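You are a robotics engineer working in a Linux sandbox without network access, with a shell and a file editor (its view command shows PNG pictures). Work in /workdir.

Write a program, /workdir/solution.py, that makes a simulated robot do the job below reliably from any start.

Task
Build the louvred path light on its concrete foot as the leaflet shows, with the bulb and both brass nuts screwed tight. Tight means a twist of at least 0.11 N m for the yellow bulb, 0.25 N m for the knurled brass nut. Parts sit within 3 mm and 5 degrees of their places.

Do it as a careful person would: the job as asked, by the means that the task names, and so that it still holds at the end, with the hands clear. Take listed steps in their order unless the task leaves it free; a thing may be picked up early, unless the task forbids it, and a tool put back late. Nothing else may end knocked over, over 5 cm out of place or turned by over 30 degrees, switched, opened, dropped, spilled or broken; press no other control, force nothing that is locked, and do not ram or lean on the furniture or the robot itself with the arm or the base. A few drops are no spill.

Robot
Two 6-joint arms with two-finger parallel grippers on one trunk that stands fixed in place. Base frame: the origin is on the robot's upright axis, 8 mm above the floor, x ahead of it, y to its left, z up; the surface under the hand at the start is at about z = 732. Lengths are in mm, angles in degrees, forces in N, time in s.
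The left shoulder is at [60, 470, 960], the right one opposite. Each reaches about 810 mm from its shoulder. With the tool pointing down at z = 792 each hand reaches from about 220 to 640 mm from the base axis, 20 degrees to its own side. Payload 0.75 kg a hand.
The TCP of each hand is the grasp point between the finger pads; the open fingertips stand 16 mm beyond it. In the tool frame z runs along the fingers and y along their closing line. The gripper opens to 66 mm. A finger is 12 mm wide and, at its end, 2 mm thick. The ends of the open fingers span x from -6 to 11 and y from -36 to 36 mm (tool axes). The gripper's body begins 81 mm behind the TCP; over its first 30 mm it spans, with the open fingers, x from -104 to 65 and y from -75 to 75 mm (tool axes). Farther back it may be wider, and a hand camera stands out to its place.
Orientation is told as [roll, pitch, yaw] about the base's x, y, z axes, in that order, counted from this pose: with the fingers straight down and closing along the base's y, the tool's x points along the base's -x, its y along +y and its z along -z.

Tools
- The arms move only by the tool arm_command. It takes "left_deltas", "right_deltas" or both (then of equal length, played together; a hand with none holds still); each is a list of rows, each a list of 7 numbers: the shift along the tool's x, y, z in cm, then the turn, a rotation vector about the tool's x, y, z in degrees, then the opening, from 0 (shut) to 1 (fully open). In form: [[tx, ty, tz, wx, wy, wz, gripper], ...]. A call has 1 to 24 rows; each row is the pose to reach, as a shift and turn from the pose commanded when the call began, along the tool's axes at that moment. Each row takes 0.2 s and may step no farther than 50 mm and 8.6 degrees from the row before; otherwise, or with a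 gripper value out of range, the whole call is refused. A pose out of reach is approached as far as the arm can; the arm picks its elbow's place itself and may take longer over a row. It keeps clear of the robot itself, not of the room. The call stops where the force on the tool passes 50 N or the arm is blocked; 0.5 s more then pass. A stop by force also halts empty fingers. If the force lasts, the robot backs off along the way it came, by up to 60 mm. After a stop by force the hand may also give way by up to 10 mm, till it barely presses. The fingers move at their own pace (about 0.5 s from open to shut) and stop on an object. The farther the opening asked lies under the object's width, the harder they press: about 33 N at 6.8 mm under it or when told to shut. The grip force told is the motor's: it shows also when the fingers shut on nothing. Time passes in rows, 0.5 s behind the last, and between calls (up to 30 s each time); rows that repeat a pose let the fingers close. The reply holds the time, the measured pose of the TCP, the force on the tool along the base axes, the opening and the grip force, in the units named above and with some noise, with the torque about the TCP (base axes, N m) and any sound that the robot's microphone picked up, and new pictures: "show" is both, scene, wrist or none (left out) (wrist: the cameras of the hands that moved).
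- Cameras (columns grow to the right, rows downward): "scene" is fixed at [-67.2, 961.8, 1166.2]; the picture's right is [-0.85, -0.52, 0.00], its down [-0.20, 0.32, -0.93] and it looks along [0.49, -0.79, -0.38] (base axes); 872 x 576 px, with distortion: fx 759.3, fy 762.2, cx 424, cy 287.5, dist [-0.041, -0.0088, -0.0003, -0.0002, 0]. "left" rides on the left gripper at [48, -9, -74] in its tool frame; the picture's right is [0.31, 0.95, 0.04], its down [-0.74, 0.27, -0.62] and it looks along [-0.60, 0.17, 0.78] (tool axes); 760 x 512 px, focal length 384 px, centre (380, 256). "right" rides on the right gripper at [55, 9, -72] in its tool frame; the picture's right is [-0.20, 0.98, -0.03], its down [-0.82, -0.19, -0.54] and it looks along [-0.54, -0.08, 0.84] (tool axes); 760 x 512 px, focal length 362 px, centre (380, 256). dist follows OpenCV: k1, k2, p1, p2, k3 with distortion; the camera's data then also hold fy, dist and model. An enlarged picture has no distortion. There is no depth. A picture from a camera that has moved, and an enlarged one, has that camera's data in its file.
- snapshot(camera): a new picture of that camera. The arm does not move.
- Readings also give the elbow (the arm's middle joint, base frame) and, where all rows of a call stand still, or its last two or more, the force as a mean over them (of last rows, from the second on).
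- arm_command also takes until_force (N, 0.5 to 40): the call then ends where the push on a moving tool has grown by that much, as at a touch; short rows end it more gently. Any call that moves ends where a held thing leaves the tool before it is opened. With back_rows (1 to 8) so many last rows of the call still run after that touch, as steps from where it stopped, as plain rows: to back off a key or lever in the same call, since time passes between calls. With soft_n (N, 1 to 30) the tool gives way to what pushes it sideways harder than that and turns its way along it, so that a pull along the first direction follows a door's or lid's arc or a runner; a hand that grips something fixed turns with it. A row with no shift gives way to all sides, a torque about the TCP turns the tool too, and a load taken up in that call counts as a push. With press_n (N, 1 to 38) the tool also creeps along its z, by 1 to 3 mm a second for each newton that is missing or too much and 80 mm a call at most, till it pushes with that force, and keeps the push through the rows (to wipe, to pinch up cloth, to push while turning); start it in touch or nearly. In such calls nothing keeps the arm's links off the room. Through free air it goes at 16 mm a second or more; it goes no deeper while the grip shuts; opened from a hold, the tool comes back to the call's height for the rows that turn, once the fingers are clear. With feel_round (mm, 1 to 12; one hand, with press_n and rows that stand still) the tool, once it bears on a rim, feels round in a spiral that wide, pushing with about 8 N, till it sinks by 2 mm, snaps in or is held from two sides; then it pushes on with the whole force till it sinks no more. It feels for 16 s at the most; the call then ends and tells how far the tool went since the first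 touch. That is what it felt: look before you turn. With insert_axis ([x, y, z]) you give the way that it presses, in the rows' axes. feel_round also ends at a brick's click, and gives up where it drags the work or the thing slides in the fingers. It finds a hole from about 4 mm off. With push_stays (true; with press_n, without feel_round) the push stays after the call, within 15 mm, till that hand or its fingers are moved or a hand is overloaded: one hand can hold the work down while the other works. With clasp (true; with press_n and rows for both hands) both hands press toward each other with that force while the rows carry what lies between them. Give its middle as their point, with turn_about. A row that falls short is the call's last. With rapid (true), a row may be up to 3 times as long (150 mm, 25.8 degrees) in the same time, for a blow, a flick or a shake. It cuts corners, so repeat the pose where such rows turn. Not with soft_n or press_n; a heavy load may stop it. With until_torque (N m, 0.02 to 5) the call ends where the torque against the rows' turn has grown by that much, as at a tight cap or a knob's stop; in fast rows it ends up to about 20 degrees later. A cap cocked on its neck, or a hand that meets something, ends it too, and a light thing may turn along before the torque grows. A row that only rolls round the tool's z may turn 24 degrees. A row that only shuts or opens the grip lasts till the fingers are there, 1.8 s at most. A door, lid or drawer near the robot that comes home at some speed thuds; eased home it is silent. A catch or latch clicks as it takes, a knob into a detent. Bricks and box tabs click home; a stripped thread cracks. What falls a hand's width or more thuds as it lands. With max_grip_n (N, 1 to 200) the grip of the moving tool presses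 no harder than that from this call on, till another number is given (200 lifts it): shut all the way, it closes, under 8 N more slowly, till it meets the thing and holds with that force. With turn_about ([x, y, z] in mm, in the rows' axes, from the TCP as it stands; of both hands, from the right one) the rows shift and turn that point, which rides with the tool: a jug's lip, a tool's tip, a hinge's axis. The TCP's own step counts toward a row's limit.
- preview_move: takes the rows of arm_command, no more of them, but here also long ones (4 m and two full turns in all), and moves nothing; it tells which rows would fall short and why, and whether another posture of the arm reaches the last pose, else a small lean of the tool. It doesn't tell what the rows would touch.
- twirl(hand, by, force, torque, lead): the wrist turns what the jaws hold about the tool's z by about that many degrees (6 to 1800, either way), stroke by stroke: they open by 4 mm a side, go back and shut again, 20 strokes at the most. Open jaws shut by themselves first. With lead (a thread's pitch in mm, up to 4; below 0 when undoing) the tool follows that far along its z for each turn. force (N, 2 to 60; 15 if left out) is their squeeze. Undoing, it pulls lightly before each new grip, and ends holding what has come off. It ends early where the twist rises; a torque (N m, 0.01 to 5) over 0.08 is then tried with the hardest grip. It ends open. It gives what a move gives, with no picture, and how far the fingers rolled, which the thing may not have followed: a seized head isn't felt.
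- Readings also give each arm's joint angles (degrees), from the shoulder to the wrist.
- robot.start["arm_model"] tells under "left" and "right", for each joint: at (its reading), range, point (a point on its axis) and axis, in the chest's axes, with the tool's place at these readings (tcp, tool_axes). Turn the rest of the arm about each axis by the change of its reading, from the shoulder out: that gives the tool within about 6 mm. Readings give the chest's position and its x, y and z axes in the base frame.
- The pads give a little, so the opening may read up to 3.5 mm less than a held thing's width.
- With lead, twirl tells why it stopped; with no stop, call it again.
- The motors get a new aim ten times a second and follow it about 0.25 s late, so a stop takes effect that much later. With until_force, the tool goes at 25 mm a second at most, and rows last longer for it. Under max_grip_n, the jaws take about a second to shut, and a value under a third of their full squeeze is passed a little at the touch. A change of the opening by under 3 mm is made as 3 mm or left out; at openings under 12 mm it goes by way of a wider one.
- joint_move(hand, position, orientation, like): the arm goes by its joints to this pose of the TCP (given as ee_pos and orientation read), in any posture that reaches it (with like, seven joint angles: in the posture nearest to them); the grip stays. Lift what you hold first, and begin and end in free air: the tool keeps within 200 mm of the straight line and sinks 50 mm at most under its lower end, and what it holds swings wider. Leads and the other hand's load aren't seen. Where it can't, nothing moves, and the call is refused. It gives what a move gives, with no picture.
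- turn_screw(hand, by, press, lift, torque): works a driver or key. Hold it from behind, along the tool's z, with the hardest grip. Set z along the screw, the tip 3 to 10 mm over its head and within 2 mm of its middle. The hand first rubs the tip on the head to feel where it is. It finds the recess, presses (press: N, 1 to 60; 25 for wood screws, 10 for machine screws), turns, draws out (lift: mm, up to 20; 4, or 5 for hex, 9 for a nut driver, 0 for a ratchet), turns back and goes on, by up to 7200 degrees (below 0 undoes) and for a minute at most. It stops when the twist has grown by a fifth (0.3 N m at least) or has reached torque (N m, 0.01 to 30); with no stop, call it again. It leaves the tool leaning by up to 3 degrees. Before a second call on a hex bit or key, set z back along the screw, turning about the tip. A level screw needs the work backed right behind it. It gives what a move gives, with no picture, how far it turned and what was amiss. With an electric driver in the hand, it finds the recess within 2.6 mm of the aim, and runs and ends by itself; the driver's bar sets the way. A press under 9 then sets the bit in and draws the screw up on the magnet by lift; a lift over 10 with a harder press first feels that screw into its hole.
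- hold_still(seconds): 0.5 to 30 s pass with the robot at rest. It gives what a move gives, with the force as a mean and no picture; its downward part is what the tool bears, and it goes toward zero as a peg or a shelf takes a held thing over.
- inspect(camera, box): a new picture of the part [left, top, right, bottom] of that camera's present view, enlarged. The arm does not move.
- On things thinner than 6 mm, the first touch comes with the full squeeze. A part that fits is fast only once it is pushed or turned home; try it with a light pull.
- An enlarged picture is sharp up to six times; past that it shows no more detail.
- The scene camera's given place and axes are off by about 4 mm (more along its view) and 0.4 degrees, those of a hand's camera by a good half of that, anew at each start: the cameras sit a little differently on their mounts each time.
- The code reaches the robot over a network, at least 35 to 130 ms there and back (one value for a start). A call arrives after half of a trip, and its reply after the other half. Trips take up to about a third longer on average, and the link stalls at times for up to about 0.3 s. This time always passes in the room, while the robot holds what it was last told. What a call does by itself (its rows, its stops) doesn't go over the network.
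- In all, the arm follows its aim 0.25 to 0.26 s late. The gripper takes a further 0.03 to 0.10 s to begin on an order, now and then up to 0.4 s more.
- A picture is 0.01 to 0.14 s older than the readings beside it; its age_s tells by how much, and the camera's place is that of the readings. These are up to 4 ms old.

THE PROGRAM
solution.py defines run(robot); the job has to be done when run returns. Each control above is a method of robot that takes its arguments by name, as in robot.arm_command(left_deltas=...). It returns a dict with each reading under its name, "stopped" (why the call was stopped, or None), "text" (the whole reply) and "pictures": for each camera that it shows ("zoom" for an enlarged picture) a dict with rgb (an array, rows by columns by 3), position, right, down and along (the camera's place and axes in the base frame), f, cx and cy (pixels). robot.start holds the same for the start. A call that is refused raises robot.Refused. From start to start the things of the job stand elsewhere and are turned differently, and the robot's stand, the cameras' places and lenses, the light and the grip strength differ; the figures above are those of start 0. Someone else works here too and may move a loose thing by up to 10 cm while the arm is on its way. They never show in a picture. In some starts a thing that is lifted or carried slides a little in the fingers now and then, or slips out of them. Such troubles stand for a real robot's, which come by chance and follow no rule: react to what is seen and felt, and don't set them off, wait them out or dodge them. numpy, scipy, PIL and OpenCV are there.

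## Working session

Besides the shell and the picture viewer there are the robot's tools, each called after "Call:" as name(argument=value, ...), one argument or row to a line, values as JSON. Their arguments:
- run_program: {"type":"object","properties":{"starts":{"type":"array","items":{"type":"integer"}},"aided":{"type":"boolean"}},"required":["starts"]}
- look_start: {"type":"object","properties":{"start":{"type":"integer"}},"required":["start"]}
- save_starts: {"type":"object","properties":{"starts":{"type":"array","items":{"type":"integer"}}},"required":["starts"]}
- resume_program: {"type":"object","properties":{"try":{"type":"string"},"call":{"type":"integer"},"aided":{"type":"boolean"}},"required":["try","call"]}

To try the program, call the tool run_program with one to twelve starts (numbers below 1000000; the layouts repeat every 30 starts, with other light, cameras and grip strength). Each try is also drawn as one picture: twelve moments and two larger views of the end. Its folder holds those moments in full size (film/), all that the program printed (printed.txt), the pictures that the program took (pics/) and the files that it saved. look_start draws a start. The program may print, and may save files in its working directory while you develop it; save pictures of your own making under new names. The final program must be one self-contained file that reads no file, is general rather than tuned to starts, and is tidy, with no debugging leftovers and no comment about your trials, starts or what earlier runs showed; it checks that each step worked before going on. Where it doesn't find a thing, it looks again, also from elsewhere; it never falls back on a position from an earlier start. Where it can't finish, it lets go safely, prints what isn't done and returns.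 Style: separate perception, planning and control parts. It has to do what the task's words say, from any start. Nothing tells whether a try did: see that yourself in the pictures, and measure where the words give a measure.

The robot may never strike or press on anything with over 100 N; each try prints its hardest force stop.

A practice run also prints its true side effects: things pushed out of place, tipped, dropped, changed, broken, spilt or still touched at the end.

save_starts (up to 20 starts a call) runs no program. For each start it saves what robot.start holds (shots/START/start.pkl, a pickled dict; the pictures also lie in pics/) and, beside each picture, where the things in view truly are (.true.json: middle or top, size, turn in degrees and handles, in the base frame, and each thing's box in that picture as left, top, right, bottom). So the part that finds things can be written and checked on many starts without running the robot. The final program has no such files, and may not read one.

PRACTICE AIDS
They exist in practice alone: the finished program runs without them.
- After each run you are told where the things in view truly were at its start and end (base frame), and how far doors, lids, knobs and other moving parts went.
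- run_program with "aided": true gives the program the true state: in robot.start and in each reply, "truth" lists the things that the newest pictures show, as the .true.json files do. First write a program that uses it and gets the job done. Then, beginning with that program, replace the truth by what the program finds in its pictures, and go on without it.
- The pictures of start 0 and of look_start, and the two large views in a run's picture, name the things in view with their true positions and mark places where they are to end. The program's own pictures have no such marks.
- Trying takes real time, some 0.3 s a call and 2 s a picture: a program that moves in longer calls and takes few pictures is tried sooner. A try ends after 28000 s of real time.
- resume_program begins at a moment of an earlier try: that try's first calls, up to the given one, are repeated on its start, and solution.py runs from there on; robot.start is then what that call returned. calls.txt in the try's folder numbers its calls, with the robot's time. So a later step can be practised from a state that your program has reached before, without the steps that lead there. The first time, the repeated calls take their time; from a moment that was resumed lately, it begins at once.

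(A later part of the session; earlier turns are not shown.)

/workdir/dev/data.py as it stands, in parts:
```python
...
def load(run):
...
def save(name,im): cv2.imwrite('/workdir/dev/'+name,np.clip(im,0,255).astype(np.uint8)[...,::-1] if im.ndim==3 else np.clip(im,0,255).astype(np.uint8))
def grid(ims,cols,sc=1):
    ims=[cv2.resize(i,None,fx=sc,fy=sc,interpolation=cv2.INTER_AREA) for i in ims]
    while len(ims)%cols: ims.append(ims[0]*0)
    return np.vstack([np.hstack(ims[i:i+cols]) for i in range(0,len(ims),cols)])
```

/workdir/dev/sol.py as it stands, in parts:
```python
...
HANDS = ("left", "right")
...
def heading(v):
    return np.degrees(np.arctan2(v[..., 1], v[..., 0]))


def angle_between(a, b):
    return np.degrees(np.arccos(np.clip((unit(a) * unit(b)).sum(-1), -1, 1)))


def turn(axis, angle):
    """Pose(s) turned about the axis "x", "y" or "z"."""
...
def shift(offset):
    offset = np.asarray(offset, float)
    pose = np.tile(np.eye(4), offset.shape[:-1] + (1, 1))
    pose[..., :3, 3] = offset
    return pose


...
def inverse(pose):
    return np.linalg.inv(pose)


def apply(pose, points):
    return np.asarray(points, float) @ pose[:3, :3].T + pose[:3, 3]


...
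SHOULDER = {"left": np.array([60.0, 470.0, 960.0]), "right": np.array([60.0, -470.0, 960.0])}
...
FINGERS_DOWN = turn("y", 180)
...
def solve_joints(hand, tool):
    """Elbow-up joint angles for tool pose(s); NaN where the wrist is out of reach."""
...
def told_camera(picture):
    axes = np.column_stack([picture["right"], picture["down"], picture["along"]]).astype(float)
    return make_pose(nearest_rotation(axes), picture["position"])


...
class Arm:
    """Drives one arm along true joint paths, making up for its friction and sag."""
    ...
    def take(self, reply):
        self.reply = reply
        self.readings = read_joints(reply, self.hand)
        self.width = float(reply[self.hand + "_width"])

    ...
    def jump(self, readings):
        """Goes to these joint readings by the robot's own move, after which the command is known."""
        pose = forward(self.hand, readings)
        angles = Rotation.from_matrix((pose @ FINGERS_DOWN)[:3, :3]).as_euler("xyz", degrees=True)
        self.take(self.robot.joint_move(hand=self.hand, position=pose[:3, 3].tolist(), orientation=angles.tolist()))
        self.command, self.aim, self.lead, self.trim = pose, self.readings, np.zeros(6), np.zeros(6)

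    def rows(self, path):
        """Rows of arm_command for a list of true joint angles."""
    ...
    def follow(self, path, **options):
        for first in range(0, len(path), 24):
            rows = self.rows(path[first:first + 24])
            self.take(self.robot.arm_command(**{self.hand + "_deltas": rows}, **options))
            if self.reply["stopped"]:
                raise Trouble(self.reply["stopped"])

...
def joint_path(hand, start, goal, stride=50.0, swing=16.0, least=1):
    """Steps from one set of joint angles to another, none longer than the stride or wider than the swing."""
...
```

```bash
cd /workdir && cat src/b_calibration.py
```

```text
# =====================================================================================
# Perception: pictures and self-calibration
# =====================================================================================


def told_camera(picture):
    axes = np.column_stack([picture["right"], picture["down"], picture["along"]]).astype(float)
    return make_pose(nearest_rotation(axes), picture["position"])


class View:
    """One picture of a hand's camera, with the arm's readings at that moment."""

    def __init__(self, picture, model, readings, opening):
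        self.rgb = np.ascontiguousarray(picture["rgb"], np.uint8)
        self.told_focal = float(picture["f"])
        self.centre = np.array([picture["cx"], picture["cy"]], float) - 0.5
        self.model, self.readings, self.opening = model, readings, opening
        self.refresh()
        self.clear = self._beside_fingers()

    def refresh(self):
        self.pose = self.model.camera(self.readings)
        self.tool = self.pose @ inverse(self.model.mount())
        self.eye = self.pose[:3, 3]
        self.focal = self.told_focal * (1 + self.model.errors[16])

    def project(self, points):
        local = (points - self.eye) @ self.pose[:3, :3]
        return self.centre + self.focal * local[..., :2] / np.maximum(local[..., 2:], 1e-3)

    def slope(self, points):
        """How the points' pixels move, per mm along the base's axes."""
        return np.stack([self.project(points + 0.01 * d) - self.project(points) for d in np.eye(3)], -1) / 0.01

    def rays(self, pixels):
        flat = (pixels - self.centre) / self.focal
        return unit(flat @ self.pose[:3, :2].T + self.pose[:3, 2])

    def shows(self, pixels):
        """Which pixels lie in the picture and not on the fingers."""
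        rows, cols = self.clear.shape
        u, v = np.moveaxis(np.rint(np.clip(pixels, -9, 9999)).astype(int), -1, 0)
        inside = (u >= 2) & (u < cols - 2) & (v >= 2) & (v < rows - 2)
        return inside & self.clear[np.clip(v, 0, rows - 1), np.clip(u, 0, cols - 1)]

    def _beside_fingers(self):
        mask = np.ones(self.rgb.shape[:2], np.uint8)
        for side, piece in itertools.product((-1, 1), FINGER_PIECES):
            corners = apply(self.tool, (piece + [0, self.opening / 2, 0]) * [1, side, 1])
            outline = cv2.convexHull(np.clip(self.project(corners), -3e4, 3e4).astype(np.int32))
            cv2.fillConvexPoly(mask, outline, 0)
        return mask > 0


def find_features(view):
    sift = cv2.SIFT_create(2500, contrastThreshold=0.012, edgeThreshold=10, enable_precise_upscale=True)
    mask = cv2.erode(view.clear.astype(np.uint8), np.ones((25, 25), np.uint8))
    points, marks = sift.detectAndCompute(cv2.cvtColor(view.rgb, cv2.COLOR_RGB2GRAY), mask)
    if marks is None or len(marks) < 2:
        return np.zeros((2, 2)), np.zeros((2, 128), np.float32)
    return np.array([p.pt for p in points]), np.sqrt(marks / np.maximum(marks.sum(1, keepdims=True), 1))


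def match_features(view_a, features_a, view_b, features_b, slack):
    """Pairs of like features whose rays meet within the slack (radians)."""
    base = view_b.eye - view_a.eye
    planes = unit(np.cross(view_a.rays(features_a[0]), base)).astype(np.float32)
    likeness = features_a[1] @ features_b[1].T
    likeness[np.abs(planes @ view_b.rays(features_b[0]).T.astype(np.float32)) > slack] = 0
    index = np.arange(len(likeness))
    best, back = likeness.argmax(1), likeness.argmax(0)
    first = likeness[index, best]
    likeness[index, best] = 0
    good = (back[best] == index) & (first > 0.9) & (1 - first < 0.6 * (1 - likeness.max(1)))
    return np.column_stack([index, best])[good]


def link_tracks(views, features, slack):
    """Rows of (view, point, u, v) for features that several views share."""
    groups = {}
    for i, j in itertools.combinations(range(len(views)), 2):
        for a, b in match_features(views[i], features[i], views[j], features[j], slack):
            keys = [(i, *np.round(features[i][0][a], 2)), (j, *np.round(features[j][0][b], 2))]
            one, other = (groups.setdefault(key, {key[0]: key}) for key in keys)
            if one is not other and not one.keys() & other.keys():
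                one.update(other)
                groups.update((key, one) for key in other.values())
    tracks = {id(group): group for group in groups.values() if len(group) >= 2}
    return np.array([(key[0], n, key[1], key[2]) for n, track in enumerate(tracks.values())
                     for key in track.values()])


def triangulate(views, tracks, slack):
    """Keeps the tracks whose rays meet well; returns them with their points."""
    cam, point = tracks[:, 0].astype(int), tracks[:, 1].astype(int)
    eyes = np.array([view.eye for view in views])[cam]
    rays = np.zeros_like(eyes)
    for i, view in enumerate(views):
        rays[cam == i] = view.rays(tracks[cam == i, 2:])
    across = np.eye(3) - rays[:, :, None] * rays[:, None]
    count = np.bincount(point)
    lhs, rhs = np.tile(1e-9 * np.eye(3), (len(count), 1, 1)), np.zeros((len(count), 3, 1))
    np.add.at(lhs, point, across)
    np.add.at(rhs, point, across @ eyes[:, :, None])
    points = np.linalg.solve(lhs, rhs)[..., 0]
    astray = np.bincount(point, np.radians(angle_between(points[point] - eyes, rays)) > slack)
    keep = (astray == 0) & (np.linalg.eigvalsh(lhs)[:, 0] > 0.012)
    keep &= (points[:, 2] > -100) & (points[:, 2] < 1030)
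    tracks = tracks[keep[point]]
    tracks[:, 1] = (np.cumsum(keep) - 1)[tracks[:, 1].astype(int)]
    return tracks, points[keep]


@dataclass
class Bundle:
    """Sightings of points: rows of (view, point, u, v), each with a 2 x 2 weight."""
    tracks: np.ndarray
    weights: np.ndarray
    points: np.ndarray
    level: bool = False  # the points share one height


def normal_equations(views, bundle, scale):
    """Least-squares system for the arms' errors and a common height, with the points eliminated."""
    size = len(ArmModel.SPREAD)
    cam, point = bundle.tracks[:, 0].astype(int), bundle.tracks[:, 1].astype(int)
    by_error, by_point = np.zeros((len(cam), 2, 2 * size + 2)), np.zeros((len(cam), 2, 3))
    for i, view in enumerate(views):
        rows, model = cam == i, view.model
        seen = bundle.points[point[rows]]
        pixels, slope = view.project(seen), view.slope(seen)
        moves = [apply(view.pose @ inverse(model.camera(view.readings, model.errors + 1e-3 * d)), seen) - seen
                 for d in np.eye(size)]
        block = slope @ np.stack(moves, -1) / 1e-3
        block[..., -1] = pixels - view.centre
        first = size * HANDS.index(model.hand)
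        by_point[rows], by_error[rows, :, first:first + size] = slope, block
        by_error[rows, :, -1] = pixels - bundle.tracks[rows, 2:]
    if bundle.level:
        by_error[..., -2], by_point[..., 2] = by_point[..., 2], 0
    a, b = bundle.weights @ by_error, bundle.weights @ by_point
    miss = norm(a[..., -1])
    trust = (1 / (1 + (miss / scale) ** 2))[:, None, None]
    a, b = a * trust, b * trust
    own = np.tile(1e-5 * np.eye(3), (len(bundle.points), 1, 1))
    mixed = np.zeros((len(bundle.points), 3, a.shape[-1]))
    np.add.at(own, point, b.transpose(0, 2, 1) @ b)
    np.add.at(mixed, point, b.transpose(0, 2, 1) @ a)
    follow = np.linalg.solve(own, mixed)
    return np.tensordot(a, a, ((0, 1), (0, 1))) - np.tensordot(mixed, follow, ((0, 1), (0, 1))), follow, miss


def adjust_bundles(models, views, bundles, scale):
    """One step of fitting the arms' errors and the points; returns the first bundle's misses."""
    systems = [normal_equations(views, bundle, scale) for bundle in bundles]
    total = sum(system[0] for system in systems)
    prior = np.r_[np.tile(ArmModel.SPREAD, 2), 50] ** -2.0
    errors = np.concatenate([models[hand].errors for hand in HANDS] + [[0]])
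    step = -np.linalg.solve(total[:-1, :-1] + np.diag(prior), total[:-1, -1] + prior * errors)
    for bundle, (_, follow, _) in zip(bundles, systems):
        bundle.points += UP * step[-1] * bundle.level - np.clip(follow @ np.r_[step, 1], -100, 100)
    for hand, new in zip(HANDS, np.split((errors + step)[:-1], 2)):
        models[hand].errors = new
    for view in views:
        view.refresh()
    return systems[0][2]


class Chart:
    """A level grid over the table; its rows run along the base's x."""

    CORNER = np.array([170.0, -440.0])
    EXTENT = np.array([624, 1152])

    def __init__(self, step):
        self.step = step
        self.shape = tuple(int(n) for n in self.EXTENT // step)

    def points(self, height):
        cells = np.moveaxis(np.indices(self.shape), 0, -1)
        return np.dstack([self.place(cells), np.broadcast_to(height, self.shape)])

    def place(self, cells):
        return self.CORNER + self.step * np.asarray(cells)

    def read(self, layer, points):
        cells = np.rint((np.asarray(points)[..., :2] - self.CORNER) / self.step).astype(int)
        return layer[np.clip(cells[..., 0], 0, self.shape[0] - 1), np.clip(cells[..., 1], 0, self.shape[1] - 1)]

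    def warp(self, view, image, height):
        """An image of the view as it falls on the chart at that height; zero where it is not seen."""
        lens = np.array([[view.focal, 0, view.centre[0]], [0, view.focal, view.centre[1]], [0, 0, 1]])
        sheet = np.column_stack([[0, self.step, 0], [self.step, 0, 0], np.r_[self.CORNER, height] - view.eye])
        homography = lens @ view.pose[:3, :3].T @ sheet
        flat = cv2.warpPerspective(image, homography, self.shape[::-1],
                                   flags=cv2.INTER_LINEAR | cv2.WARP_INVERSE_MAP)
        rows, cols = np.ogrid[:self.shape[0], :self.shape[1]]
        across = (sheet[0, 1] * rows + sheet[0, 2]) ** 2 + (sheet[1, 0] * cols + sheet[1, 2]) ** 2
        depth = homography[2, 0] * cols + homography[2, 1] * rows + homography[2, 2]
        flat[(depth < 1) | (across > (1.6 * sheet[2, 2]) ** 2)] = 0
        return flat


def blur(image, sigma):
    return cv2.GaussianBlur(image, (0, 0), sigma)


def grain_layers(views, chart, height):
    """Each view's fine light and dark pattern on the chart; zero where it is not seen."""
    layers = []
    for view in views:
        light = np.log(cv2.cvtColor(view.rgb, cv2.COLOR_RGB2GRAY).astype(np.float32) + 10) * view.clear
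        flat = chart.warp(view, light, height)
        whole = cv2.erode((flat > 1).astype(np.uint8), None, iterations=int(8 / chart.step))
        layers.append((blur(flat, 1.2 / chart.step) - blur(flat, 3.0 / chart.step)) * whole)
    return np.array(layers)


def rough_board_height(views):
    """The height at which the views agree best about the wood's grain."""
    def agreement(height):
        layers = np.clip(grain_layers(views, Chart(2), height), -0.02, 0.02)
        return (layers.sum(0) ** 2).sum() / (layers ** 2).sum()
    return max(np.arange(724.0, 786.0, 3.0), key=agreement)


def board_bundle(views, height, cell=24):
    """Sightings of patches of the board's surface, each weighted by what its pattern can tell."""
    chart = Chart(1)
    layers = grain_layers(views, chart, height)
    mean = layers.sum(0) / np.maximum((layers != 0).sum(0), 1)
    for _ in range(2):
        trust = np.array([(layer != 0) / (blur((layer - mean) ** 2, 4) + 2e-5) for layer in layers])
        mean = (layers * trust).sum(0) / np.maximum(trust.sum(0), 1)

    def patches(image):
        return image.reshape(-1, cell, chart.shape[1] // cell, cell).swapaxes(1, 2).reshape(-1, cell * cell)

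    pattern = patches(mean)
    slopes = np.stack([patches(g) for g in np.gradient(mean)], 1).astype(float)
    structure = slopes @ slopes.transpose(0, 2, 1) + 1e-9 * np.eye(2)
    strength, directions = np.linalg.eigh(structure)
    points = chart.points(height)[::cell, ::cell].reshape(-1, 3) + np.r_[cell - 1, cell - 1, 0] / 2
    tracks, weights = [], []
    for i, (view, layer) in enumerate(zip(views, layers)):
        seen = patches(layer)
        rows = np.flatnonzero(((seen != 0).mean(1) > 0.98) & ((unit(seen) * unit(pattern)).sum(1) > 0.8))
        rest = unit(seen[rows]) * norm(pattern[rows])[:, None] - pattern[rows]
        offset = -np.linalg.solve(structure[rows], slopes[rows] @ rest[..., None])[..., 0]
        spread = np.sqrt(60 * rest.var(1)[:, None] / strength[rows] + 0.15 ** 2)
        found = points[rows] + np.pad(offset, ((0, 0), (0, 1)))
        tracks.append(np.column_stack([np.full(len(rows), i), rows, view.project(found)]))
        weights.append(directions[rows].transpose(0, 2, 1) / spread[..., None]
                       @ np.linalg.inv(view.slope(found)[..., :2]))
    return Bundle(np.vstack(tracks), np.vstack(weights), points, level=True)


def calibrate(models, views):
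    """Finds the arms' errors from the survey; returns the board's height and points of the room."""
    features = [find_features(view) for view in views]
    for slack, scales in ((0.2, np.geomspace(90, 4, 14)), (0.03, np.geomspace(12, 2, 6)), (0.006, (3, 2, 2))):
        tracks, points = triangulate(views, link_tracks(views, features, slack), slack)
        room = Bundle(tracks, np.tile(1.5 * np.eye(2), (len(tracks), 1, 1)), points)
        for scale in scales:
            adjust_bundles(models, views, [room], scale)
    height = rough_board_height(views)
    for scale in (6, 4, 3, 2, 2, 2):
        board = board_bundle(views, height)
        for _ in range(2):
            miss = adjust_bundles(models, views, [room, board], scale)
        height = board.points[0, 2]
    return height, room.points[np.bincount(room.tracks[:, 1].astype(int), miss < 1.5) >= 3]
```

```bash
cd /workdir && cat src/g_control.py && cat solution.py && cat dev/data.py dev/build.sh dev/mont.py
```

```text
# =====================================================================================
# Control
# =====================================================================================


class Trouble(Exception):
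    """A step did not go as planned."""


FRICTION = np.array([0.12, 1.05, 0.38, 0.08, 0.12, 0.05])  # how far each joint trails its command
SOFTNESS = np.array([0.0, 0.185, 0.085, 0.15, 0.25, 0.0])  # its sag per N m
FULL_OPENING = 66.0


class Arm:
    """Drives one arm along true joint paths, making up for its friction and sag."""

    def __init__(self, robot, hand):
        self.robot, self.hand = robot, hand
        self.take(robot.start)
        self.model = ArmModel(hand, inverse(forward(hand, self.readings)) @ told_camera(robot.start["pictures"][hand]))
        self.command = forward(hand, self.readings)
        self.aim = self.readings
        self.lead = np.zeros(6)
        self.trim = np.zeros(6)
        self.opening = FULL_OPENING
        self.lens = robot.start["pictures"][hand]

    def take(self, reply):
        self.reply = reply
        self.readings = read_joints(reply, self.hand)
        self.width = float(reply[self.hand + "_width"])

    @property
    def joints(self):
        return self.model.true_joints(self.readings)

    @property
    def tool(self):
        return forward(self.hand, self.joints)

    def jump(self, readings):
        """Goes to these joint readings by the robot's own move, after which the command is known."""
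        pose = forward(self.hand, readings)
        angles = Rotation.from_matrix((pose @ FINGERS_DOWN)[:3, :3]).as_euler("xyz", degrees=True)
        self.take(self.robot.joint_move(hand=self.hand, position=pose[:3, 3].tolist(), orientation=angles.tolist()))
        self.command, self.aim, self.lead, self.trim = pose, self.readings, np.zeros(6), np.zeros(6)

    def rows(self, path):
        """Rows of arm_command for a list of true joint angles."""
        rows, start = [], inverse(self.command)
        for joints in path:
            aim = self.model.readings_for(joints)
            self.lead = np.clip(self.lead + (aim - self.aim) / 0.1, -1, 1)
            self.aim = aim
            self.command = forward(self.hand, aim + FRICTION * self.lead + self.trim
                                   - SOFTNESS * gravity_torques(self.hand, aim))
            step = start @ self.command
            rows.append([*(step[:3, 3] / 10).tolist(), *rotation_vector(step).tolist(), self.opening / FULL_OPENING])
        return rows

    def follow(self, path, **options):
        for first in range(0, len(path), 24):
            rows = self.rows(path[first:first + 24])
            self.take(self.robot.arm_command(**{self.hand + "_deltas": rows}, **options))
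            if self.reply["stopped"]:
                raise Trouble(self.reply["stopped"])

    def correct(self, joints):
        """One more try at the joints, with what the last one missed."""
        miss = self.aim - self.readings
        pulling = miss * self.lead > 0.9 * np.abs(miss)
        self.trim = np.clip(self.trim + np.where(pulling, 0.7, 0.3) * miss, -0.8, 0.8)
        self.lead = np.clip(self.lead + miss / 0.15, -1, 1)
        self.follow([joints])

    def picture(self, target=None, radius=None):
        """The camera's view, enlarged about a ball of that radius if one is given."""
        if target is None:
            picture = self.robot.snapshot(camera=self.hand)["pictures"][self.hand]
        else:
            local = apply(inverse(self.model.camera(self.readings)), target)
            full = np.array([self.lens["cx"], self.lens["cy"]], float)
            share = np.clip(self.lens["f"] * radius * norm(local) / local[2] ** 2 / full[1], 0.2, 1)
            middle = np.clip(full + self.lens["f"] * local[:2] / local[2], share * full, (2 - share) * full)
            box = np.rint([*(middle - share * full), *(middle + share * full)]).astype(int)
            picture = self.robot.inspect(camera=self.hand, box=box.tolist())["pictures"]["zoom"]
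        return View(picture, self.model, self.readings, self.width)


def joint_path(hand, start, goal, stride=50.0, swing=16.0, least=1):
    """Steps from one set of joint angles to another, none longer than the stride or wider than the swing."""
    for count in itertools.count(least):
        path = np.linspace(start, goal, count + 1)
        poses = forward(hand, path)
        steps = inverse(poses[:-1]) @ poses[1:]
        if norm(steps[:, :3, 3]).max() <= stride and norm(rotation_vector(steps)).max() <= swing:
            return list(path[1:])
import sys; sys.path.insert(0,'/workdir/dev')
from lib import *
L=[(52, 28, 66, 9, 106, 49), (-5, 31, 54, -14, 116, -101), (-6, -18, 125, -25, 54, -113), (27, -23, 127, -28, 65, -90), (-2, 5, 97, 15, 54, -134), (30, 13, 95, 27, 59, -95), (3, 3, 109, -25, 48, -45), (8, -5, 116, -15, 93, -8), (2, -25, 121, 10, 86, -10), (64, -5, 114, -24, 51, 125), (43, 37, 46, -16, 88, 116), (0, 7, 105, 31, 52, 59), (-22, -20, 121, 27, 68, 103)]
R=[(52, 8, 102, 24, 50, 26), (24, -7, 122, 33, 51, -56), (7, -22, 131, 23, 57, -76), (8, -24, 126, 11, 75, -82), (50, -24, 135, -24, 56, -2), (68, 37, 51, -14, 108, -19), (41, 38, 48, 6, 69, -74), (48, 35, 52, -12, 74, -103), (37, 9, 102, -31, 52, -100), (11, 11, 94, 22, 54, -141), (1, 38, 48, 14, 115, -119), (9, 27, 68, 4, 105, 139), (44, 29, 58, 0, 68, 130)]
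Q={'left':[L[i] for i in (12,11,7,8,6,1,2,3,4,5,0,9,10)],'right':[R[i] for i in (12,0,5,6,7,8,4,1,2,3,9,10,11)]}
def run(robot):
    log=[]
    A={h:Arm(robot,h) for h in ['left','right']}
    for h,a in A.items(): a.jm(*fk(h,np.array(Q[h][0],float)))
    for k in range(13):
        n=1
        while True:
            P={h:[fk(h,np.array(Q[h][max(k-1,0)])*(1-t)+np.array(Q[h][k])*t) for t in np.linspace(0,1,n+1)] for h in A}
            if all(np.linalg.norm(a[0]-b[0])<55 and Rot.from_matrix(a[1]@b[1].T).magnitude()<np.radians(18) for h in A for a,b in zip(P[h],P[h][1:])): break
            n+=1
        r=robot.arm_command(**{h+'_deltas':np.array(A[h].rows(P[h][1:]+P[h][-1:]*3)).tolist() for h in A},rapid=True,show='wrist' if k not in (3,8) else 'both')
        if r['stopped']: print(k,r['stopped'])
        for h,a in A.items():
            a.p,a.R=P[h][-1]
            log.append(dict(h=h,tag=k,q=qfine(r,h),qc=np.array(Q[h][k]),r={k:v for k,v in r.items() if k not in('pictures','text')},pic=r['pictures'][h]))
            if np.abs(log[-1]['q']-log[-1]['qc']).max()>4: print(k,h,'off')
    pickle.dump((robot.start,log),open('log.pkl','wb'))
import pickle, json, glob, time, os, sys
import sol
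from sol import *
np.set_printoptions(precision=2,suppress=True,linewidth=170)
def load(run):
    st,log=pickle.load(open(f'/workdir/runs/{run}/log.pkl','rb'))
    models={}
    for h in HANDS:
        B=np.mean([inverse(forward(h,read_joints(e['r'],h)))@told_camera(e['pic']) for e in log if e['h']==h],0); B[:3,:3]=nearest_rotation(B[:3,:3])
        models[h]=ArmModel(h,B)
    views=[View(e['pic'],models[e['h']],read_joints(e['r'],e['h']),e['r'][e['h']+'_width']) for e in log]
    T={}
    for r in [st]+[e['r'] for e in log]:
        for t in r.get('truth',[]):
            if 'centre' in t: T[(t['name'],tuple(t['centre']))]=t
    return models,views,list(T.values()),st
def loadcal(run):
    models,views,T,st=load(run)
    E,P=pickle.load(open(f'/workdir/runs/{run}/cal.pkl','rb'))
    for h in HANDS: models[h].errors=E[h]
    for v in views: v.refresh()
    return models,views,T,P
def save(name,im): cv2.imwrite('/workdir/dev/'+name,np.clip(im,0,255).astype(np.uint8)[...,::-1] if im.ndim==3 else np.clip(im,0,255).astype(np.uint8))
def grid(ims,cols,sc=1):
    ims=[cv2.resize(i,None,fx=sc,fy=sc,interpolation=cv2.INTER_AREA) for i in ims]
    while len(ims)%cols: ims.append(ims[0]*0)
    return np.vstack([np.hstack(ims[i:i+cols]) for i in range(0,len(ims),cols)])
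#!/bin/bash
# joins the parts into one file
cd /workdir; out=${1:-dev/sol.py}; python3 - "$out" <<'PY'
import glob,sys
open(sys.argv[1],'w').write('\n\n\n'.join(open(f).read().strip('\n') for f in sorted(glob.glob('src/*.py')))+'\n')
PY
import sys, numpy as np, cv2
# usage: mont.py out cols scale files...
out=sys.argv[1]; cols=int(sys.argv[2]); sc=float(sys.argv[3]); fs=sys.argv[4:]
ims=[]
for f in fs:
    im=cv2.imread(f); im=cv2.resize(im,(int(760*sc),int(512*sc)),interpolation=cv2.INTER_AREA)
    cv2.putText(im,f.split('/')[-1].rsplit('.',1)[0],(4,14),0,0.45,(0,255,255),1)
    ims.append(im)
while len(ims)%cols: ims.append(np.zeros_like(ims[0]))
cv2.imwrite(out,np.vstack([np.hstack(ims[i:i+cols]) for i in range(0,len(ims),cols)]))
```

View /workdir/start0/pics/000_scene.png

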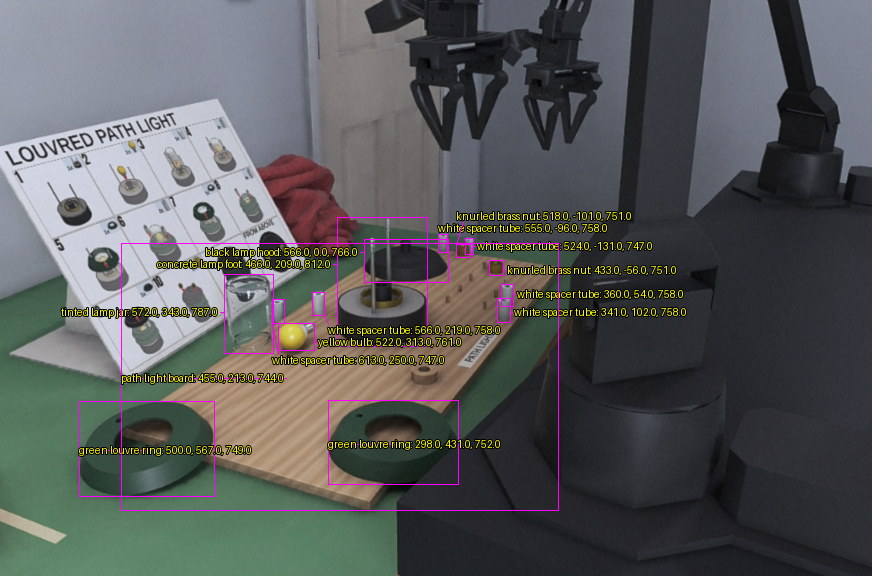

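```bash
cd /workdir && ls runs/002_start0/pics runs/003_start0/pics runs/005_start0/pics runs/006_start0/pics | head -100; cat shots/0/pics/000_scene.true.json | head -c 1500; ls shots/0/pics
```

```text
runs/002_start0/pics:
000_left.json
000_left.png
000_right.json
000_right.png
000_scene.json
000_scene.png
001_zoom.json
001_zoom.png
002_zoom.json
002_zoom.png
003_zoom.json
003_zoom.png
004_zoom.json
004_zoom.png
005_zoom.json
005_zoom.png
006_zoom.json
006_zoom.png
007_zoom.json
007_zoom.png
008_zoom.json
008_zoom.png
009_zoom.json
009_zoom.png
010_zoom.json
010_zoom.png
011_zoom.json
011_zoom.png
012_zoom.json
012_zoom.png

runs/003_start0/pics:
000_left.json
000_left.png
000_right.json
000_right.png
000_scene.json
000_scene.png
090_left.json
090_left.png
091_left.json
091_left.png
092_left.json
092_left.png
093_left.json
093_left.png
094_zoom.json
094_zoom.png

runs/005_start0/pics:
000_left.json
000_left.png
000_right.json
000_right.png
000_scene.json
000_scene.png

runs/006_start0/pics:
000_left.json
000_left.png
000_right.json
000_right.png
000_scene.json
000_scene.png
{"time_s": 0.0, "things": [{"name": "concrete lamp foot", "centre": [466.0, 209.0, 812.0], "size": [117.0, 117.0, 137.0], "yaw": -68.0, "tilt": 0, "foot_top_z": [744.0, 881.0], "box": [337, 217, 427, 346]}, {"name": "tinted lamp jar", "centre": [572.0, 343.0, 787.0], "size": [54.0, 53.0, 86.0], "yaw": 89.0, "tilt": 0, "foot_top_z": [744.0, 830.0], "box": [224, 274, 273, 353]}, {"name": "white spacer tube", "centre": [524.0, -131.0, 747.0], "size": [15.0, 15.0, 28.0], "yaw": -49.0, "tilt": 0, "foot_top_z": [733.0, 761.0], "box": [465, 238, 473, 254]}, {"name": "white spacer tube", "centre": [566.0, 219.0, 758.0], "size": [15.0, 15.0, 28.0], "yaw": -27.0, "tilt": 0, "foot_top_z": [744.0, 772.0], "box":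 [312, 292, 324, 315]}, {"name": "green louvre ring", "centre": [298.0, 431.0, 752.0], "size": [129.0, 129.0, 17.0], "yaw": -2.0, "tilt": 0, "foot_top_z": [744.0, 761.0], "box": [328, 400, 458, 484]}, {"name": "white spacer tube", "centre": [341.0, 102.0, 758.0], "size": [15.0, 15.0, 28.0], "yaw": -134.0, "tilt": 0, "foot_top_z": [744.0, 772.0], "box": [497, 298, 510, 322]}, {"name": "white spacer tube", "centre": [360.0, 54.0, 758.0], "size": [15.0, 15.0, 28.0], "yaw": 115.0, "tilt": 0, "foot_top_z": [744.0, 772.0], "box": [501, 284, 513, 306]}, {"name": "green louvre ring", "centre": [500.0, 567.0, 749.0], "size": [129.0, 129.0, 17.0], "yaw": -6.0, "tilt": 7, "foot_top_z": [732.0, 766.0], "box": [79, 401, 214, 496]}, {"name": "white spacer tube", "centre": [613.0, 250.0, 747.0],000_left.json
000_left.png
000_left.true.json
000_right.json
000_right.png
000_right.true.json
000_scene.json
000_scene.png
000_scene.true.json
```

```bash
cd /workdir && cat dev/lib.py; cat dev/design.py | head -80
```

```text
import numpy as np, pickle, time, os
from scipy.spatial.transform import Rotation as Rot
R0=np.diag([-1.,1,-1])
def RofO(o): return Rot.from_euler('xyz',o,degrees=True).as_matrix()@R0
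def OofR(R): return Rot.from_matrix(R@R0).as_euler('xyz',degrees=True)
def rx(a): c,s=np.cos(np.radians(a)),np.sin(np.radians(a)); return np.array([[1,0,0],[0,c,-s],[0,s,c]])
def ry(a): c,s=np.cos(np.radians(a)),np.sin(np.radians(a)); return np.array([[c,0,s],[0,1,0],[-s,0,c]])
def rz(a): c,s=np.cos(np.radians(a)),np.sin(np.radians(a)); return np.array([[c,-s,0],[s,c,0],[0,0,1]])
UP=np.array([59.55,0,300.]); L1=np.linalg.norm(UP); A1=np.degrees(np.arctan2(UP[0],UP[2])); L2=300.; L3=199.9
FL=np.array([[0,0,1.],[0,1,0],[-1,0,0]])  # tool axes in the last link
SG={'left':np.array([-1,1,1,-1,1,-1.]),'right':np.ones(6)}
SH={'left':np.array([60,470.1,960.]),'right':np.array([60,-469.9,960.])}
def fk(h,q,full=False):
    a=SG[h]*q
    R1=rz(a[0])@ry(a[1]); e=SH[h]+R1@UP
    R2=R1@ry(a[2]-90); w=e+R2[:,0]*L2
    R=R2@rx(a[3])@ry(a[4])@rx(a[5])@FL
    p=w+R[:,2]*L3
    return (p,R,e,w) if full else (p,R)
def ik(h,p,R):
    w=p-R[:,2]*L3-SH[h]
    a0=np.degrees(np.arctan2(w[1],w[0])); r=np.hypot(w[0],w[1]); d=np.hypot(r,w[2])
    if d>L1+L2-0.5: return None
    b=np.degrees(np.arccos((L1*L1+d*d-L2*L2)/(2*L1*d))); g=np.degrees(np.arccos((L1*L1+L2*L2-d*d)/(2*L1*L2)))
    a1=np.degrees(np.arctan2(r,w[2]))-b-A1; a2=180-g+A1
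    M=(rz(a0)@ry(a1+a2-90)).T@R@FL.T
    a4=np.degrees(np.arccos(np.clip(M[0,0],-1,1))); a3=np.degrees(np.arctan2(M[1,0],-M[2,0])); a5=np.degrees(np.arctan2(M[0,1],M[0,2]))
    return SG[h]*np.array([a0,a1,a2,a3,a4,a5])
def qof(r,h): return np.array(r[h+'_joint angles'])[[0,1,3,4,5,6]]
def qfine(r,h):
    q0=qof(r,h); p=np.array(r[h+'_ee_pos']); R=RofO(r[h+'_orientation']); e=np.array(r[h+'_elbow'])
    def res(q):
        pp,RR,ee,_=fk(h,q,True)
        return np.r_[q-q0,(pp-p)*0.7,(ee-e)*0.7,np.degrees(Rot.from_matrix(RR@R.T).as_rotvec())]
    r0=res(q0); J=np.array([(res(q0+1e-3*d)-r0)/1e-3 for d in np.eye(6)]).T
    return q0-np.linalg.lstsq(J,r0,rcond=None)[0]
def brief(r,h='left'):
    return f"t={r['clock']} p={r[h+'_ee_pos']} o={r[h+'_orientation']} F={r[h+'_contact_force']} T={r[h+'_wrist_torque']} w={r[h+'_width']} g={r[h+'_finger_force']} st={r['stopped']}"
def lean(h,p,tilt,roll=0,side=0):
    d=np.array(p)-SH[h]
    return rz(np.degrees(np.arctan2(d[1],d[0]))+side)@ry(-tilt)@rz(roll)@R0
class Arm:
    def __init__(s,robot,h):
        s.robot=robot; s.h=h; s.r=robot.start; s.p=np.array(s.r[h+'_ee_pos']); s.R=RofO(s.r[h+'_orientation']); s.g=1.
    def rows(s,poses):
        return [[*(s.R.T@(p-s.p)/10),*np.degrees(Rot.from_matrix(s.R.T@R).as_rotvec()),s.g] for p,R in poses]
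    def play(s,poses,**kw):
        for i in range(0,len(poses),24):
            ch=poses[i:i+24]
            k=dict(kw)
            if i+24<len(poses): k.pop('show',None)
            s.r=s.robot.arm_command(**{s.h+'_deltas':np.array(s.rows(ch)).tolist()},**k)
            s.p,s.R=ch[-1]
            if s.r['stopped']:
                print('STOP',s.r['stopped']); s.p=np.array(s.r[s.h+'_ee_pos']); s.R=RofO(s.r[s.h+'_orientation']); break
        return s.r
    def line(s,p,R=None,step=30,astep=7):
        p=np.array(p,float); R=s.R if R is None else R
        w=Rot.from_matrix(R@s.R.T).as_rotvec()
        n=int(max(1,np.ceil(np.linalg.norm(p-s.p)/step),np.ceil(np.degrees(np.linalg.norm(w))/astep)))
        return [(s.p+(p-s.p)*t,Rot.from_rotvec(w*t).as_matrix()@s.R) for t in np.arange(1,n+1)/n]
    def go(s,p,R=None,step=30,hold=1,**kw):
        L=s.line(p,R,step); return s.play(L+L[-1:]*hold,**kw)
    def jm(s,p,R):
        s.r=s.robot.joint_move(hand=s.h,position=list(map(float,p)),orientation=list(map(float,OofR(R)))); s.p=np.array(p,float); s.R=R; return s.r
from sfm import *
st,log=pickle.load(open('../runs/004_start9/log.pkl','rb'))
M={}
for h in SH:
    L=[e for e in log if e['h']==h]
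    mx=np.percentile([cv2.cvtColor(e['pic']['rgb'],cv2.COLOR_RGB2GRAY) for e in L],85,axis=0)
    m=cv2.erode((mx>95).astype(np.uint8),np.ones((31,31)))
    a,b=fk(h,L[0]['q']),camof(L[0]['pic']); M[h]=(m,a[1].T@(b[0]-a[0]),a[1].T@b[1])
gx,gy=np.meshgrid(np.arange(190,740,20),np.arange(-400,660,20),indexing='ij'); G=np.c_[gx.ravel(),gy.ravel(),np.full(gx.size,760)]
W=np.where((G[:,0]>680)|(G[:,1]<-340)|(G[:,1]>600)|(G[:,0]<220),0.4,1)
LF=np.array([[720+z*0.6,y,780+z] for y in range(0,450,50) for z in (0,70,140)])
def vis(h,p,R,P):
    m,t,Q=M[h]; c=p+R@t; y=(P-c)@(R@Q); uv=y[:,:2]/np.maximum(y[:,2:],1)*395+[380,256]
    ok=(uv[:,0]>10)&(uv[:,0]<750)&(uv[:,1]>10)&(uv[:,1]<502); ok[ok]=m[uv[ok,1].astype(int),uv[ok,0].astype(int)]>0
    d=np.linalg.norm(P-c,axis=1); return ok*np.minimum(1,(400/d)**3)
rng=np.random.default_rng(0); cand={h:[] for h in SH}
for h in SH:
    while len(cand[h])<3000:
        p=np.array([rng.integers(28,53),rng.integers(10,58) if h=='left' else rng.integers(-42,0),rng.integers(97,104)])*10.
        par=(rng.integers(-4,6)*5,rng.integers(-14,15)*10,rng.integers(-4,5)*5)
        d=p-SH[h]; R=rz(np.degrees(np.arctan2(d[1],d[0])))@ry(-par[0])@rx(par[2])@rz(par[1])@R0
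        q=ik(h,p,R)
        if q is None or q[2]<45 or q[4]>116 or q[4]<35 or q[1]<-25 or abs(q[5])>150: continue
        q=np.round(q); p,R=fk(h,q)
        cand[h].append((q,vis(h,p,R,G),vis(h,p,R,LF).mean(),p))
def score(S):
    cov=sum(c[1] for h in S for c in S[h]); s=(W*(1-np.exp(-cov/2.5))).sum()/W.sum()
    for h in S:
        Q=np.array([c[0] for c in S[h]])/[20,15,20,15,20,60]
        s+=0.012*np.linalg.slogdet(np.cov(Q.T)+0.03*np.eye(6))[1]+0.08*np.mean([np.sqrt(c[2]) for c in S[h]])
    return s
N=13
S={h:cand[h][:N] for h in SH}
for it in range(3):
    for h in SH:
        for i in range(N):
            best=(score(S),S[h][i])
            for k in rng.choice(3000,700,replace=False):
                S[h][i]=cand[h][k]; v=score(S)
                if v>best[0]: best=(v,cand[h][k])
            S[h][i]=best[1]
    print(score(S))
for h in SH:
    L=S[h]; D=np.array([[max(np.linalg.norm(a[3]-b[3])/45,np.degrees(Rot.from_matrix(fk(h,a[0])[1]@fk(h,b[0])[1].T).magnitude())/8) for a in L] for b in L])
    best=None
    for t in range(200):
        o=list(rng.permutation(N)); cost=lambda o:D[o[:-1],o[1:]].sum()+abs(L[o[0]][0][5]-45)/8
        imp=True
        while imp:
            imp=False
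            for i in range(N):
                for j in range(i+2,N+1):
                    o2=o[:i]+o[i:j][::-1]+o[j:]
                    if cost(o2)<cost(o)-1e-6: o=o2; imp=True
        if best is None or cost(o)<best[0]: best=(cost(o),o)
    S[h]=[L[i] for i in best[1]]; print(h,best[0],[tuple(int(x) for x in c[0]) for c in S[h]])
for a,b in zip(S['left'],S['right']): print(a[3].round(),b[3].round(),np.linalg.norm(a[3]-b[3]).round(),round(a[2],2),round(b[2],2))
cov=sum(c[1] for h in S for c in S[h]).reshape(gx.shape)
for r in cov[::2]: print(''.join(str(min(9,int(v))) for v in r))
```

```bash
cd /workdir && python3 dev/mont.py dev/m.png 3 0.66 runs/002_start0/pics/0{01,02,03,04,05,06,07,08,09,10,11,12}_zoom.png
```

```text
(no output)
```

View /workdir/dev/m.png

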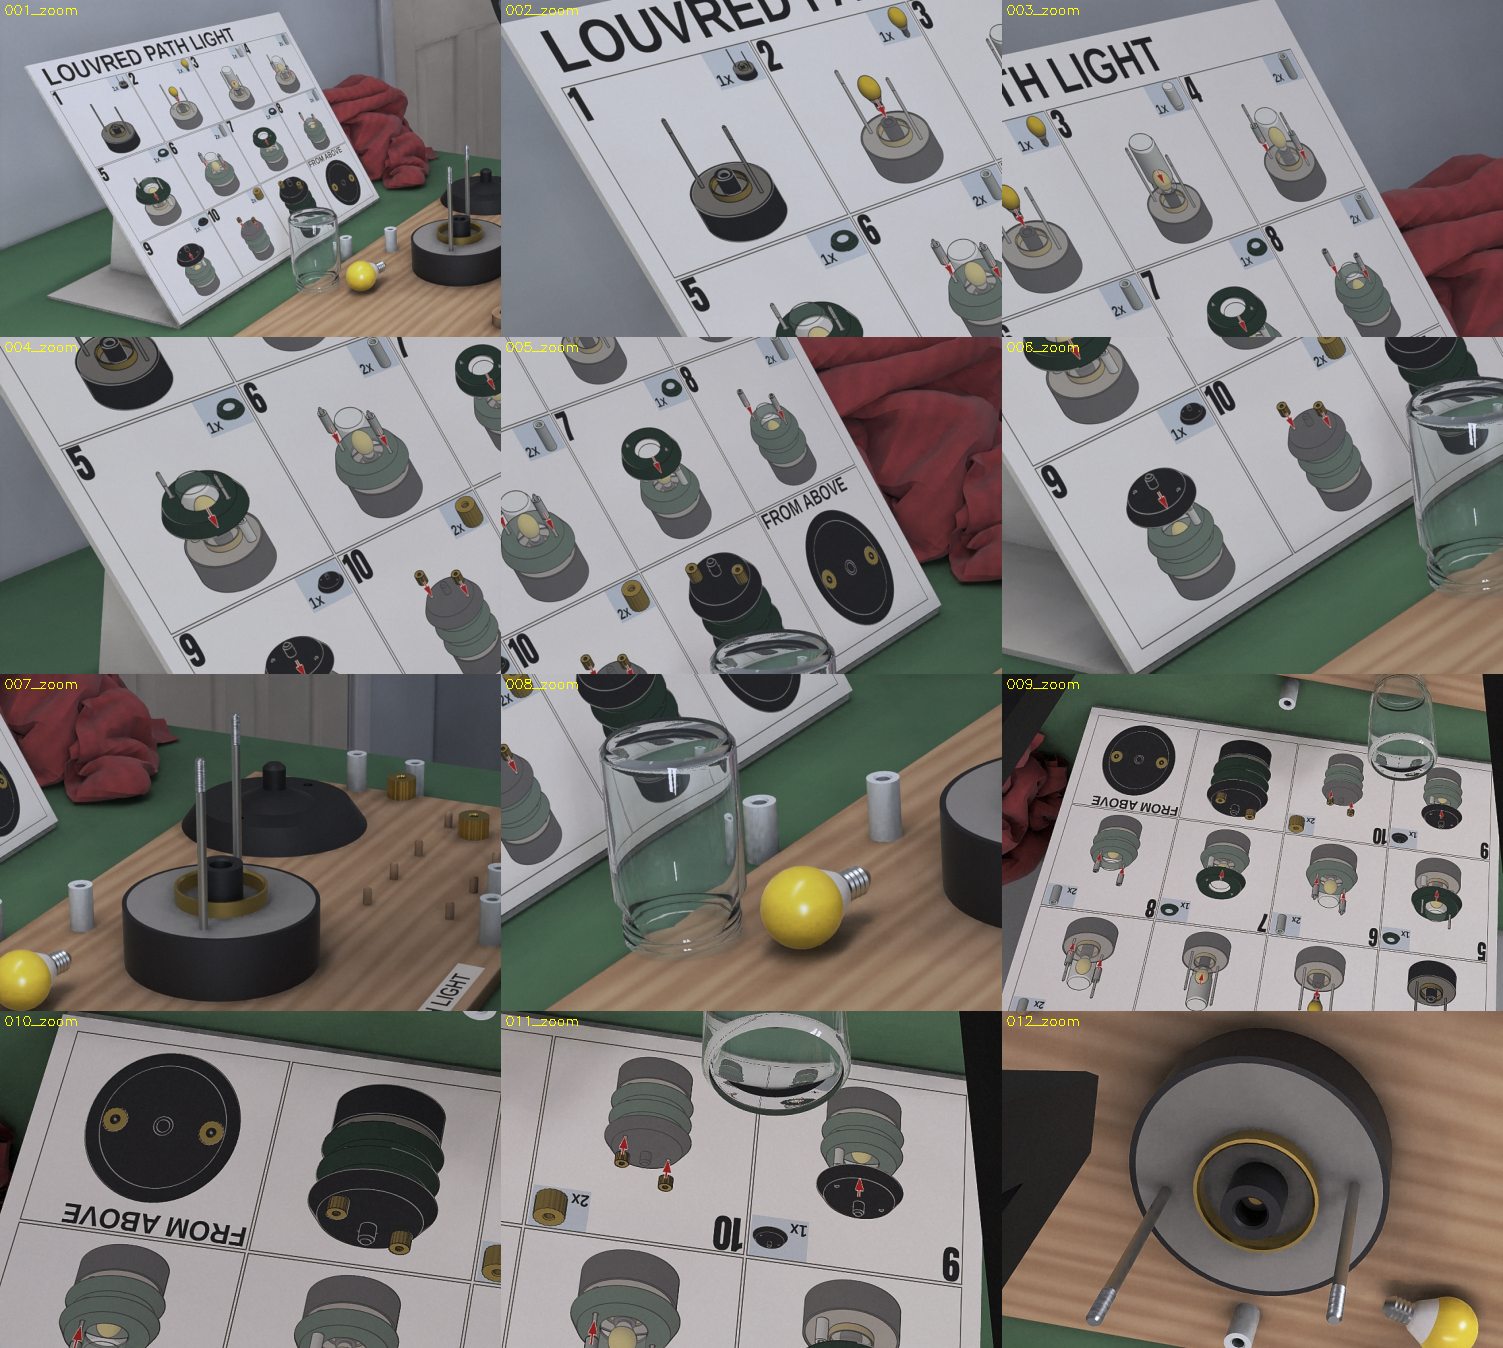

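```bash
cd /workdir && dev/build.sh && cat > solution.py <<'EOF'
import sys; sys.path.insert(0,'/workdir/dev')
import sol, pickle, time
from sol import *
sol.FINGER_PIECES=[]
SURVEY={'left':[(-22,-20,121,27,68,103),(0,7,105,31,52,59),(16,-9,126,-24,19,31),(8,-5,116,-15,93,-8),(2,-25,121,10,86,-10),(-1,23,86,46,88,-27),(3,3,109,-25,48,-45),(-5,31,54,-14,116,-101),(-6,-18,125,-25,54,-113),(27,-23,127,-28,65,-90),(-2,5,97,15,54,-134),(30,13,95,27,59,-95),(52,28,66,9,106,49),(64,-5,114,-24,51,125),(43,37,46,-16,88,116),(36,26,69,-15,71,49)],
'right':[(44,29,58,0,68,130),(52,8,102,24,50,26),(43,7,107,-10,21,14),(68,37,51,-14,108,-19),(21,37,61,48,90,-16),(41,38,48,6,69,-74),(48,35,52,-12,74,-103),(37,9,102,-31,52,-100),(50,-24,135,-24,56,-2),(24,-7,122,33,51,-56),(7,-22,131,23,57,-76),(8,-24,126,11,75,-82),(11,11,94,22,54,-141),(1,38,48,14,115,-119),(9,27,68,4,105,139),(20,0,100,0,70,30)]}
def lean(h,p,tilt,roll=0,side=0):
    return shift(p)@turn('z',heading(np.array(p)-SHOULDER[h])+side)@turn('y',-tilt)@turn('z',roll)@FINGERS_DOWN
def run(robot):
    log=[]; extra=[]
    A={h:Arm(robot,h) for h in HANDS}
    def note(L,a,tag,pic): L.append(dict(h=a.hand,tag=tag,r={k:v for k,v in a.reply.items() if k not in('pictures','text')},pic=pic))
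    for h,a in A.items(): a.jump(np.array(SURVEY[h][0],float))
    for k in range(16):
        G={h:np.array(SURVEY[h][k],float) for h in A}
        n=max(len(joint_path(h,A[h].aim,G[h],55,18)) for h in A)
        r=robot.arm_command(**{h+'_deltas':a.rows(joint_path(h,a.aim,G[h],55,18,n)+[G[h]]*2) for h,a in A.items()},rapid=True,show='wrist')
        for h,a in A.items():
            a.take(r); note(log,a,k,r['pictures'][h])
    L=A['left']; R=A['right']
    def go(a,q):
        a.follow(joint_path(a.hand,a.aim,q)+[q],rapid=True)
    # own fingers at several openings, against the leaflet and the board
    go(L,solve_joints('left',lean('left',[560,300,960],60)))
    for w in (66,50,34,20,13,0):
        L.opening=w; L.follow([L.aim]*3); note(extra,L,('own',w),robot.snapshot(camera='left')['pictures']['left'])
    L.opening=66
    # left gripper seen by the right camera
    go(L,solve_joints('left',lean('left',[380,120,900],0)))
    pose=lean('right',[345,-90,985],75,0,0)
    best=None
    for tilt in range(20,100,5):
      for roll in range(-180,180,10):
        for side in range(-40,41,10):
            P=lean('right',[330,-110,940],tilt,roll,side); q=solve_joints('right',P)
            if np.isnan(q).any() or abs(q[3])>80 or abs(q[5])>120 or q[4]<15: continue
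            C=P@R.model.bracket; e=angle_between(C[:3,2]-0.2*C[:3,1],np.array([380,120,960])-C[:3,3])+abs(C[2,3]-950)*0.1
            if best is None or e<best[0]: best=(e,q)
    print(best); go(R,best[1])
    q=L.aim.copy()
    for j in range(-165,166,30):
        q[5]=j; go(L,q.copy()); 
        R.take(L.reply); note(extra,R,('other',j),robot.snapshot(camera='right')['pictures']['right'])
    go(R,np.array(SURVEY['right'][-1],float))
    # scene zooms
    sc=robot.start['pictures']['scene']; C=told_camera(sc)
    for name,p in (('a',[250,560,1050]),):
        for yaw in (0,45,90,135,180):
            d=heading(np.array(p)-C[:3,3])
            P=shift(p)@turn('z',d+yaw)@FINGERS_DOWN; q=solve_joints('left',P); go(L,q)
            l=apply(inverse(C),np.array(p)+[0,0,70]); u=np.array([sc['cx'],sc['cy']])+sc['f']*l[:2]/l[2]
            box=np.rint([u[0]-270,max(0,u[1]-180),u[0]+270,u[1]+180]).astype(int).tolist()
            try: note(extra,L,('scene',yaw),robot.inspect(camera='scene',box=box)['pictures']['zoom'])
            except Exception as e: print(box,e)
    pickle.dump((robot.start,log),open('log.pkl','wb')); pickle.dump(extra,open('extra.pkl','wb'))
EOF
```

```text
(no output)
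```

Call:
run_program(
  starts=[0],
  aided=true,
)

```text
start 0: the program ran to its end; ended at 95 s after 69 calls; force stops 0; side effects: none; picture: runs/008_start0/film.png
truly, at the start (base frame, mm): concrete lamp foot middle [466.0, 209.0, 812.0], turned -68.0 degrees; tinted lamp jar middle [572.0, 343.0, 787.0], turned 89.0 degrees; white spacer tube middle [524.0, -131.0, 747.0], turned -49.0 degrees; white spacer tube middle [566.0, 219.0, 758.0], turned -27.0 degrees; green louvre ring middle [298.0, 431.0, 752.0], turned -2.0 degrees; white spacer tube middle [341.0, 102.0, 758.0], turned -134.0 degrees; white spacer tube middle [360.0, 54.0, 758.0], turned 115.0 degrees; green louvre ring middle [500.0, 567.0, 749.0], turned -6.0 degrees; white spacer tube middle [613.0, 250.0, 747.0], turned 73.0 degrees; white spacer tube middle [555.0, -96.0, 758.0], turned 148.0 degrees; black lamp hood middle [566.0, 0.0, 766.0], turned -92.0 degrees; yellow bulb middle [522.0, 313.0, 761.0], turned -98.0 degrees; knurled brass nut middle [518.0, -101.0, 751.0], turned -166.0 degrees; knurled brass nut middle [433.0, -56.0, 751.0], turned 138.0 degrees; path light board middle [455.0, 213.0, 744.0], turned -82.0 degrees
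truly, at the end (base frame, mm): concrete lamp foot middle [466.0, 209.0, 812.0], turned -68.0 degrees; tinted lamp jar middle [572.0, 343.0, 787.0], turned 89.0 degrees; white spacer tube middle [524.0, -131.0, 747.0], turned -49.0 degrees; white spacer tube middle [566.0, 219.0, 758.0], turned -27.0 degrees; green louvre ring middle [298.0, 431.0, 752.0], turned -2.0 degrees; white spacer tube middle [341.0, 102.0, 758.0], turned -134.0 degrees; white spacer tube middle [360.0, 54.0, 758.0], turned 115.0 degrees; green louvre ring middle [500.0, 567.0, 749.0], turned -6.0 degrees; white spacer tube middle [613.0, 250.0, 747.0], turned 73.0 degrees; white spacer tube middle [555.0, -96.0, 758.0], turned 148.0 degrees; black lamp hood middle [566.0, 0.0, 766.0], turned -92.0 degrees; yellow bulb middle [522.0, 313.0, 761.0], turned -98.0 degrees; knurled brass nut middle [518.0, -101.0, 751.0], turned -166.0 degrees; knurled brass nut middle [433.0, -56.0, 751.0], turned 138.0 degrees; black lamp holder middle [528.0, 745.0, 761.0], turned -114.0 degrees
(np.float64(19.949507426887926), array([ 35.16218397,   9.7961686 , 119.70688481,  76.5413746 ,
        45.56508026, -83.64171316]))
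```

```bash
cd /workdir/dev && cat > t.py <<'EOF'
from data import *
E=pickle.load(open('../runs/008_start0/extra.pkl','rb'))
print([e['tag'] for e in E])
save('m.png',grid([cv2.resize(np.clip(e['pic']['rgb']*1.6,0,255).astype(np.uint8),(760,512)) for e in E],4,0.52))
EOF
python3 t.py
```

```text
[('own', 66), ('own', 50), ('own', 34), ('own', 20), ('own', 13), ('own', 0), ('other', -165), ('other', -135), ('other', -105), ('other', -75), ('other', -45), ('other', -15), ('other', 15), ('other', 45), ('other', 75), ('other', 105), ('other', 135), ('other', 165), ('scene', 0), ('scene', 45), ('scene', 90), ('scene', 135), ('scene', 180)]
```

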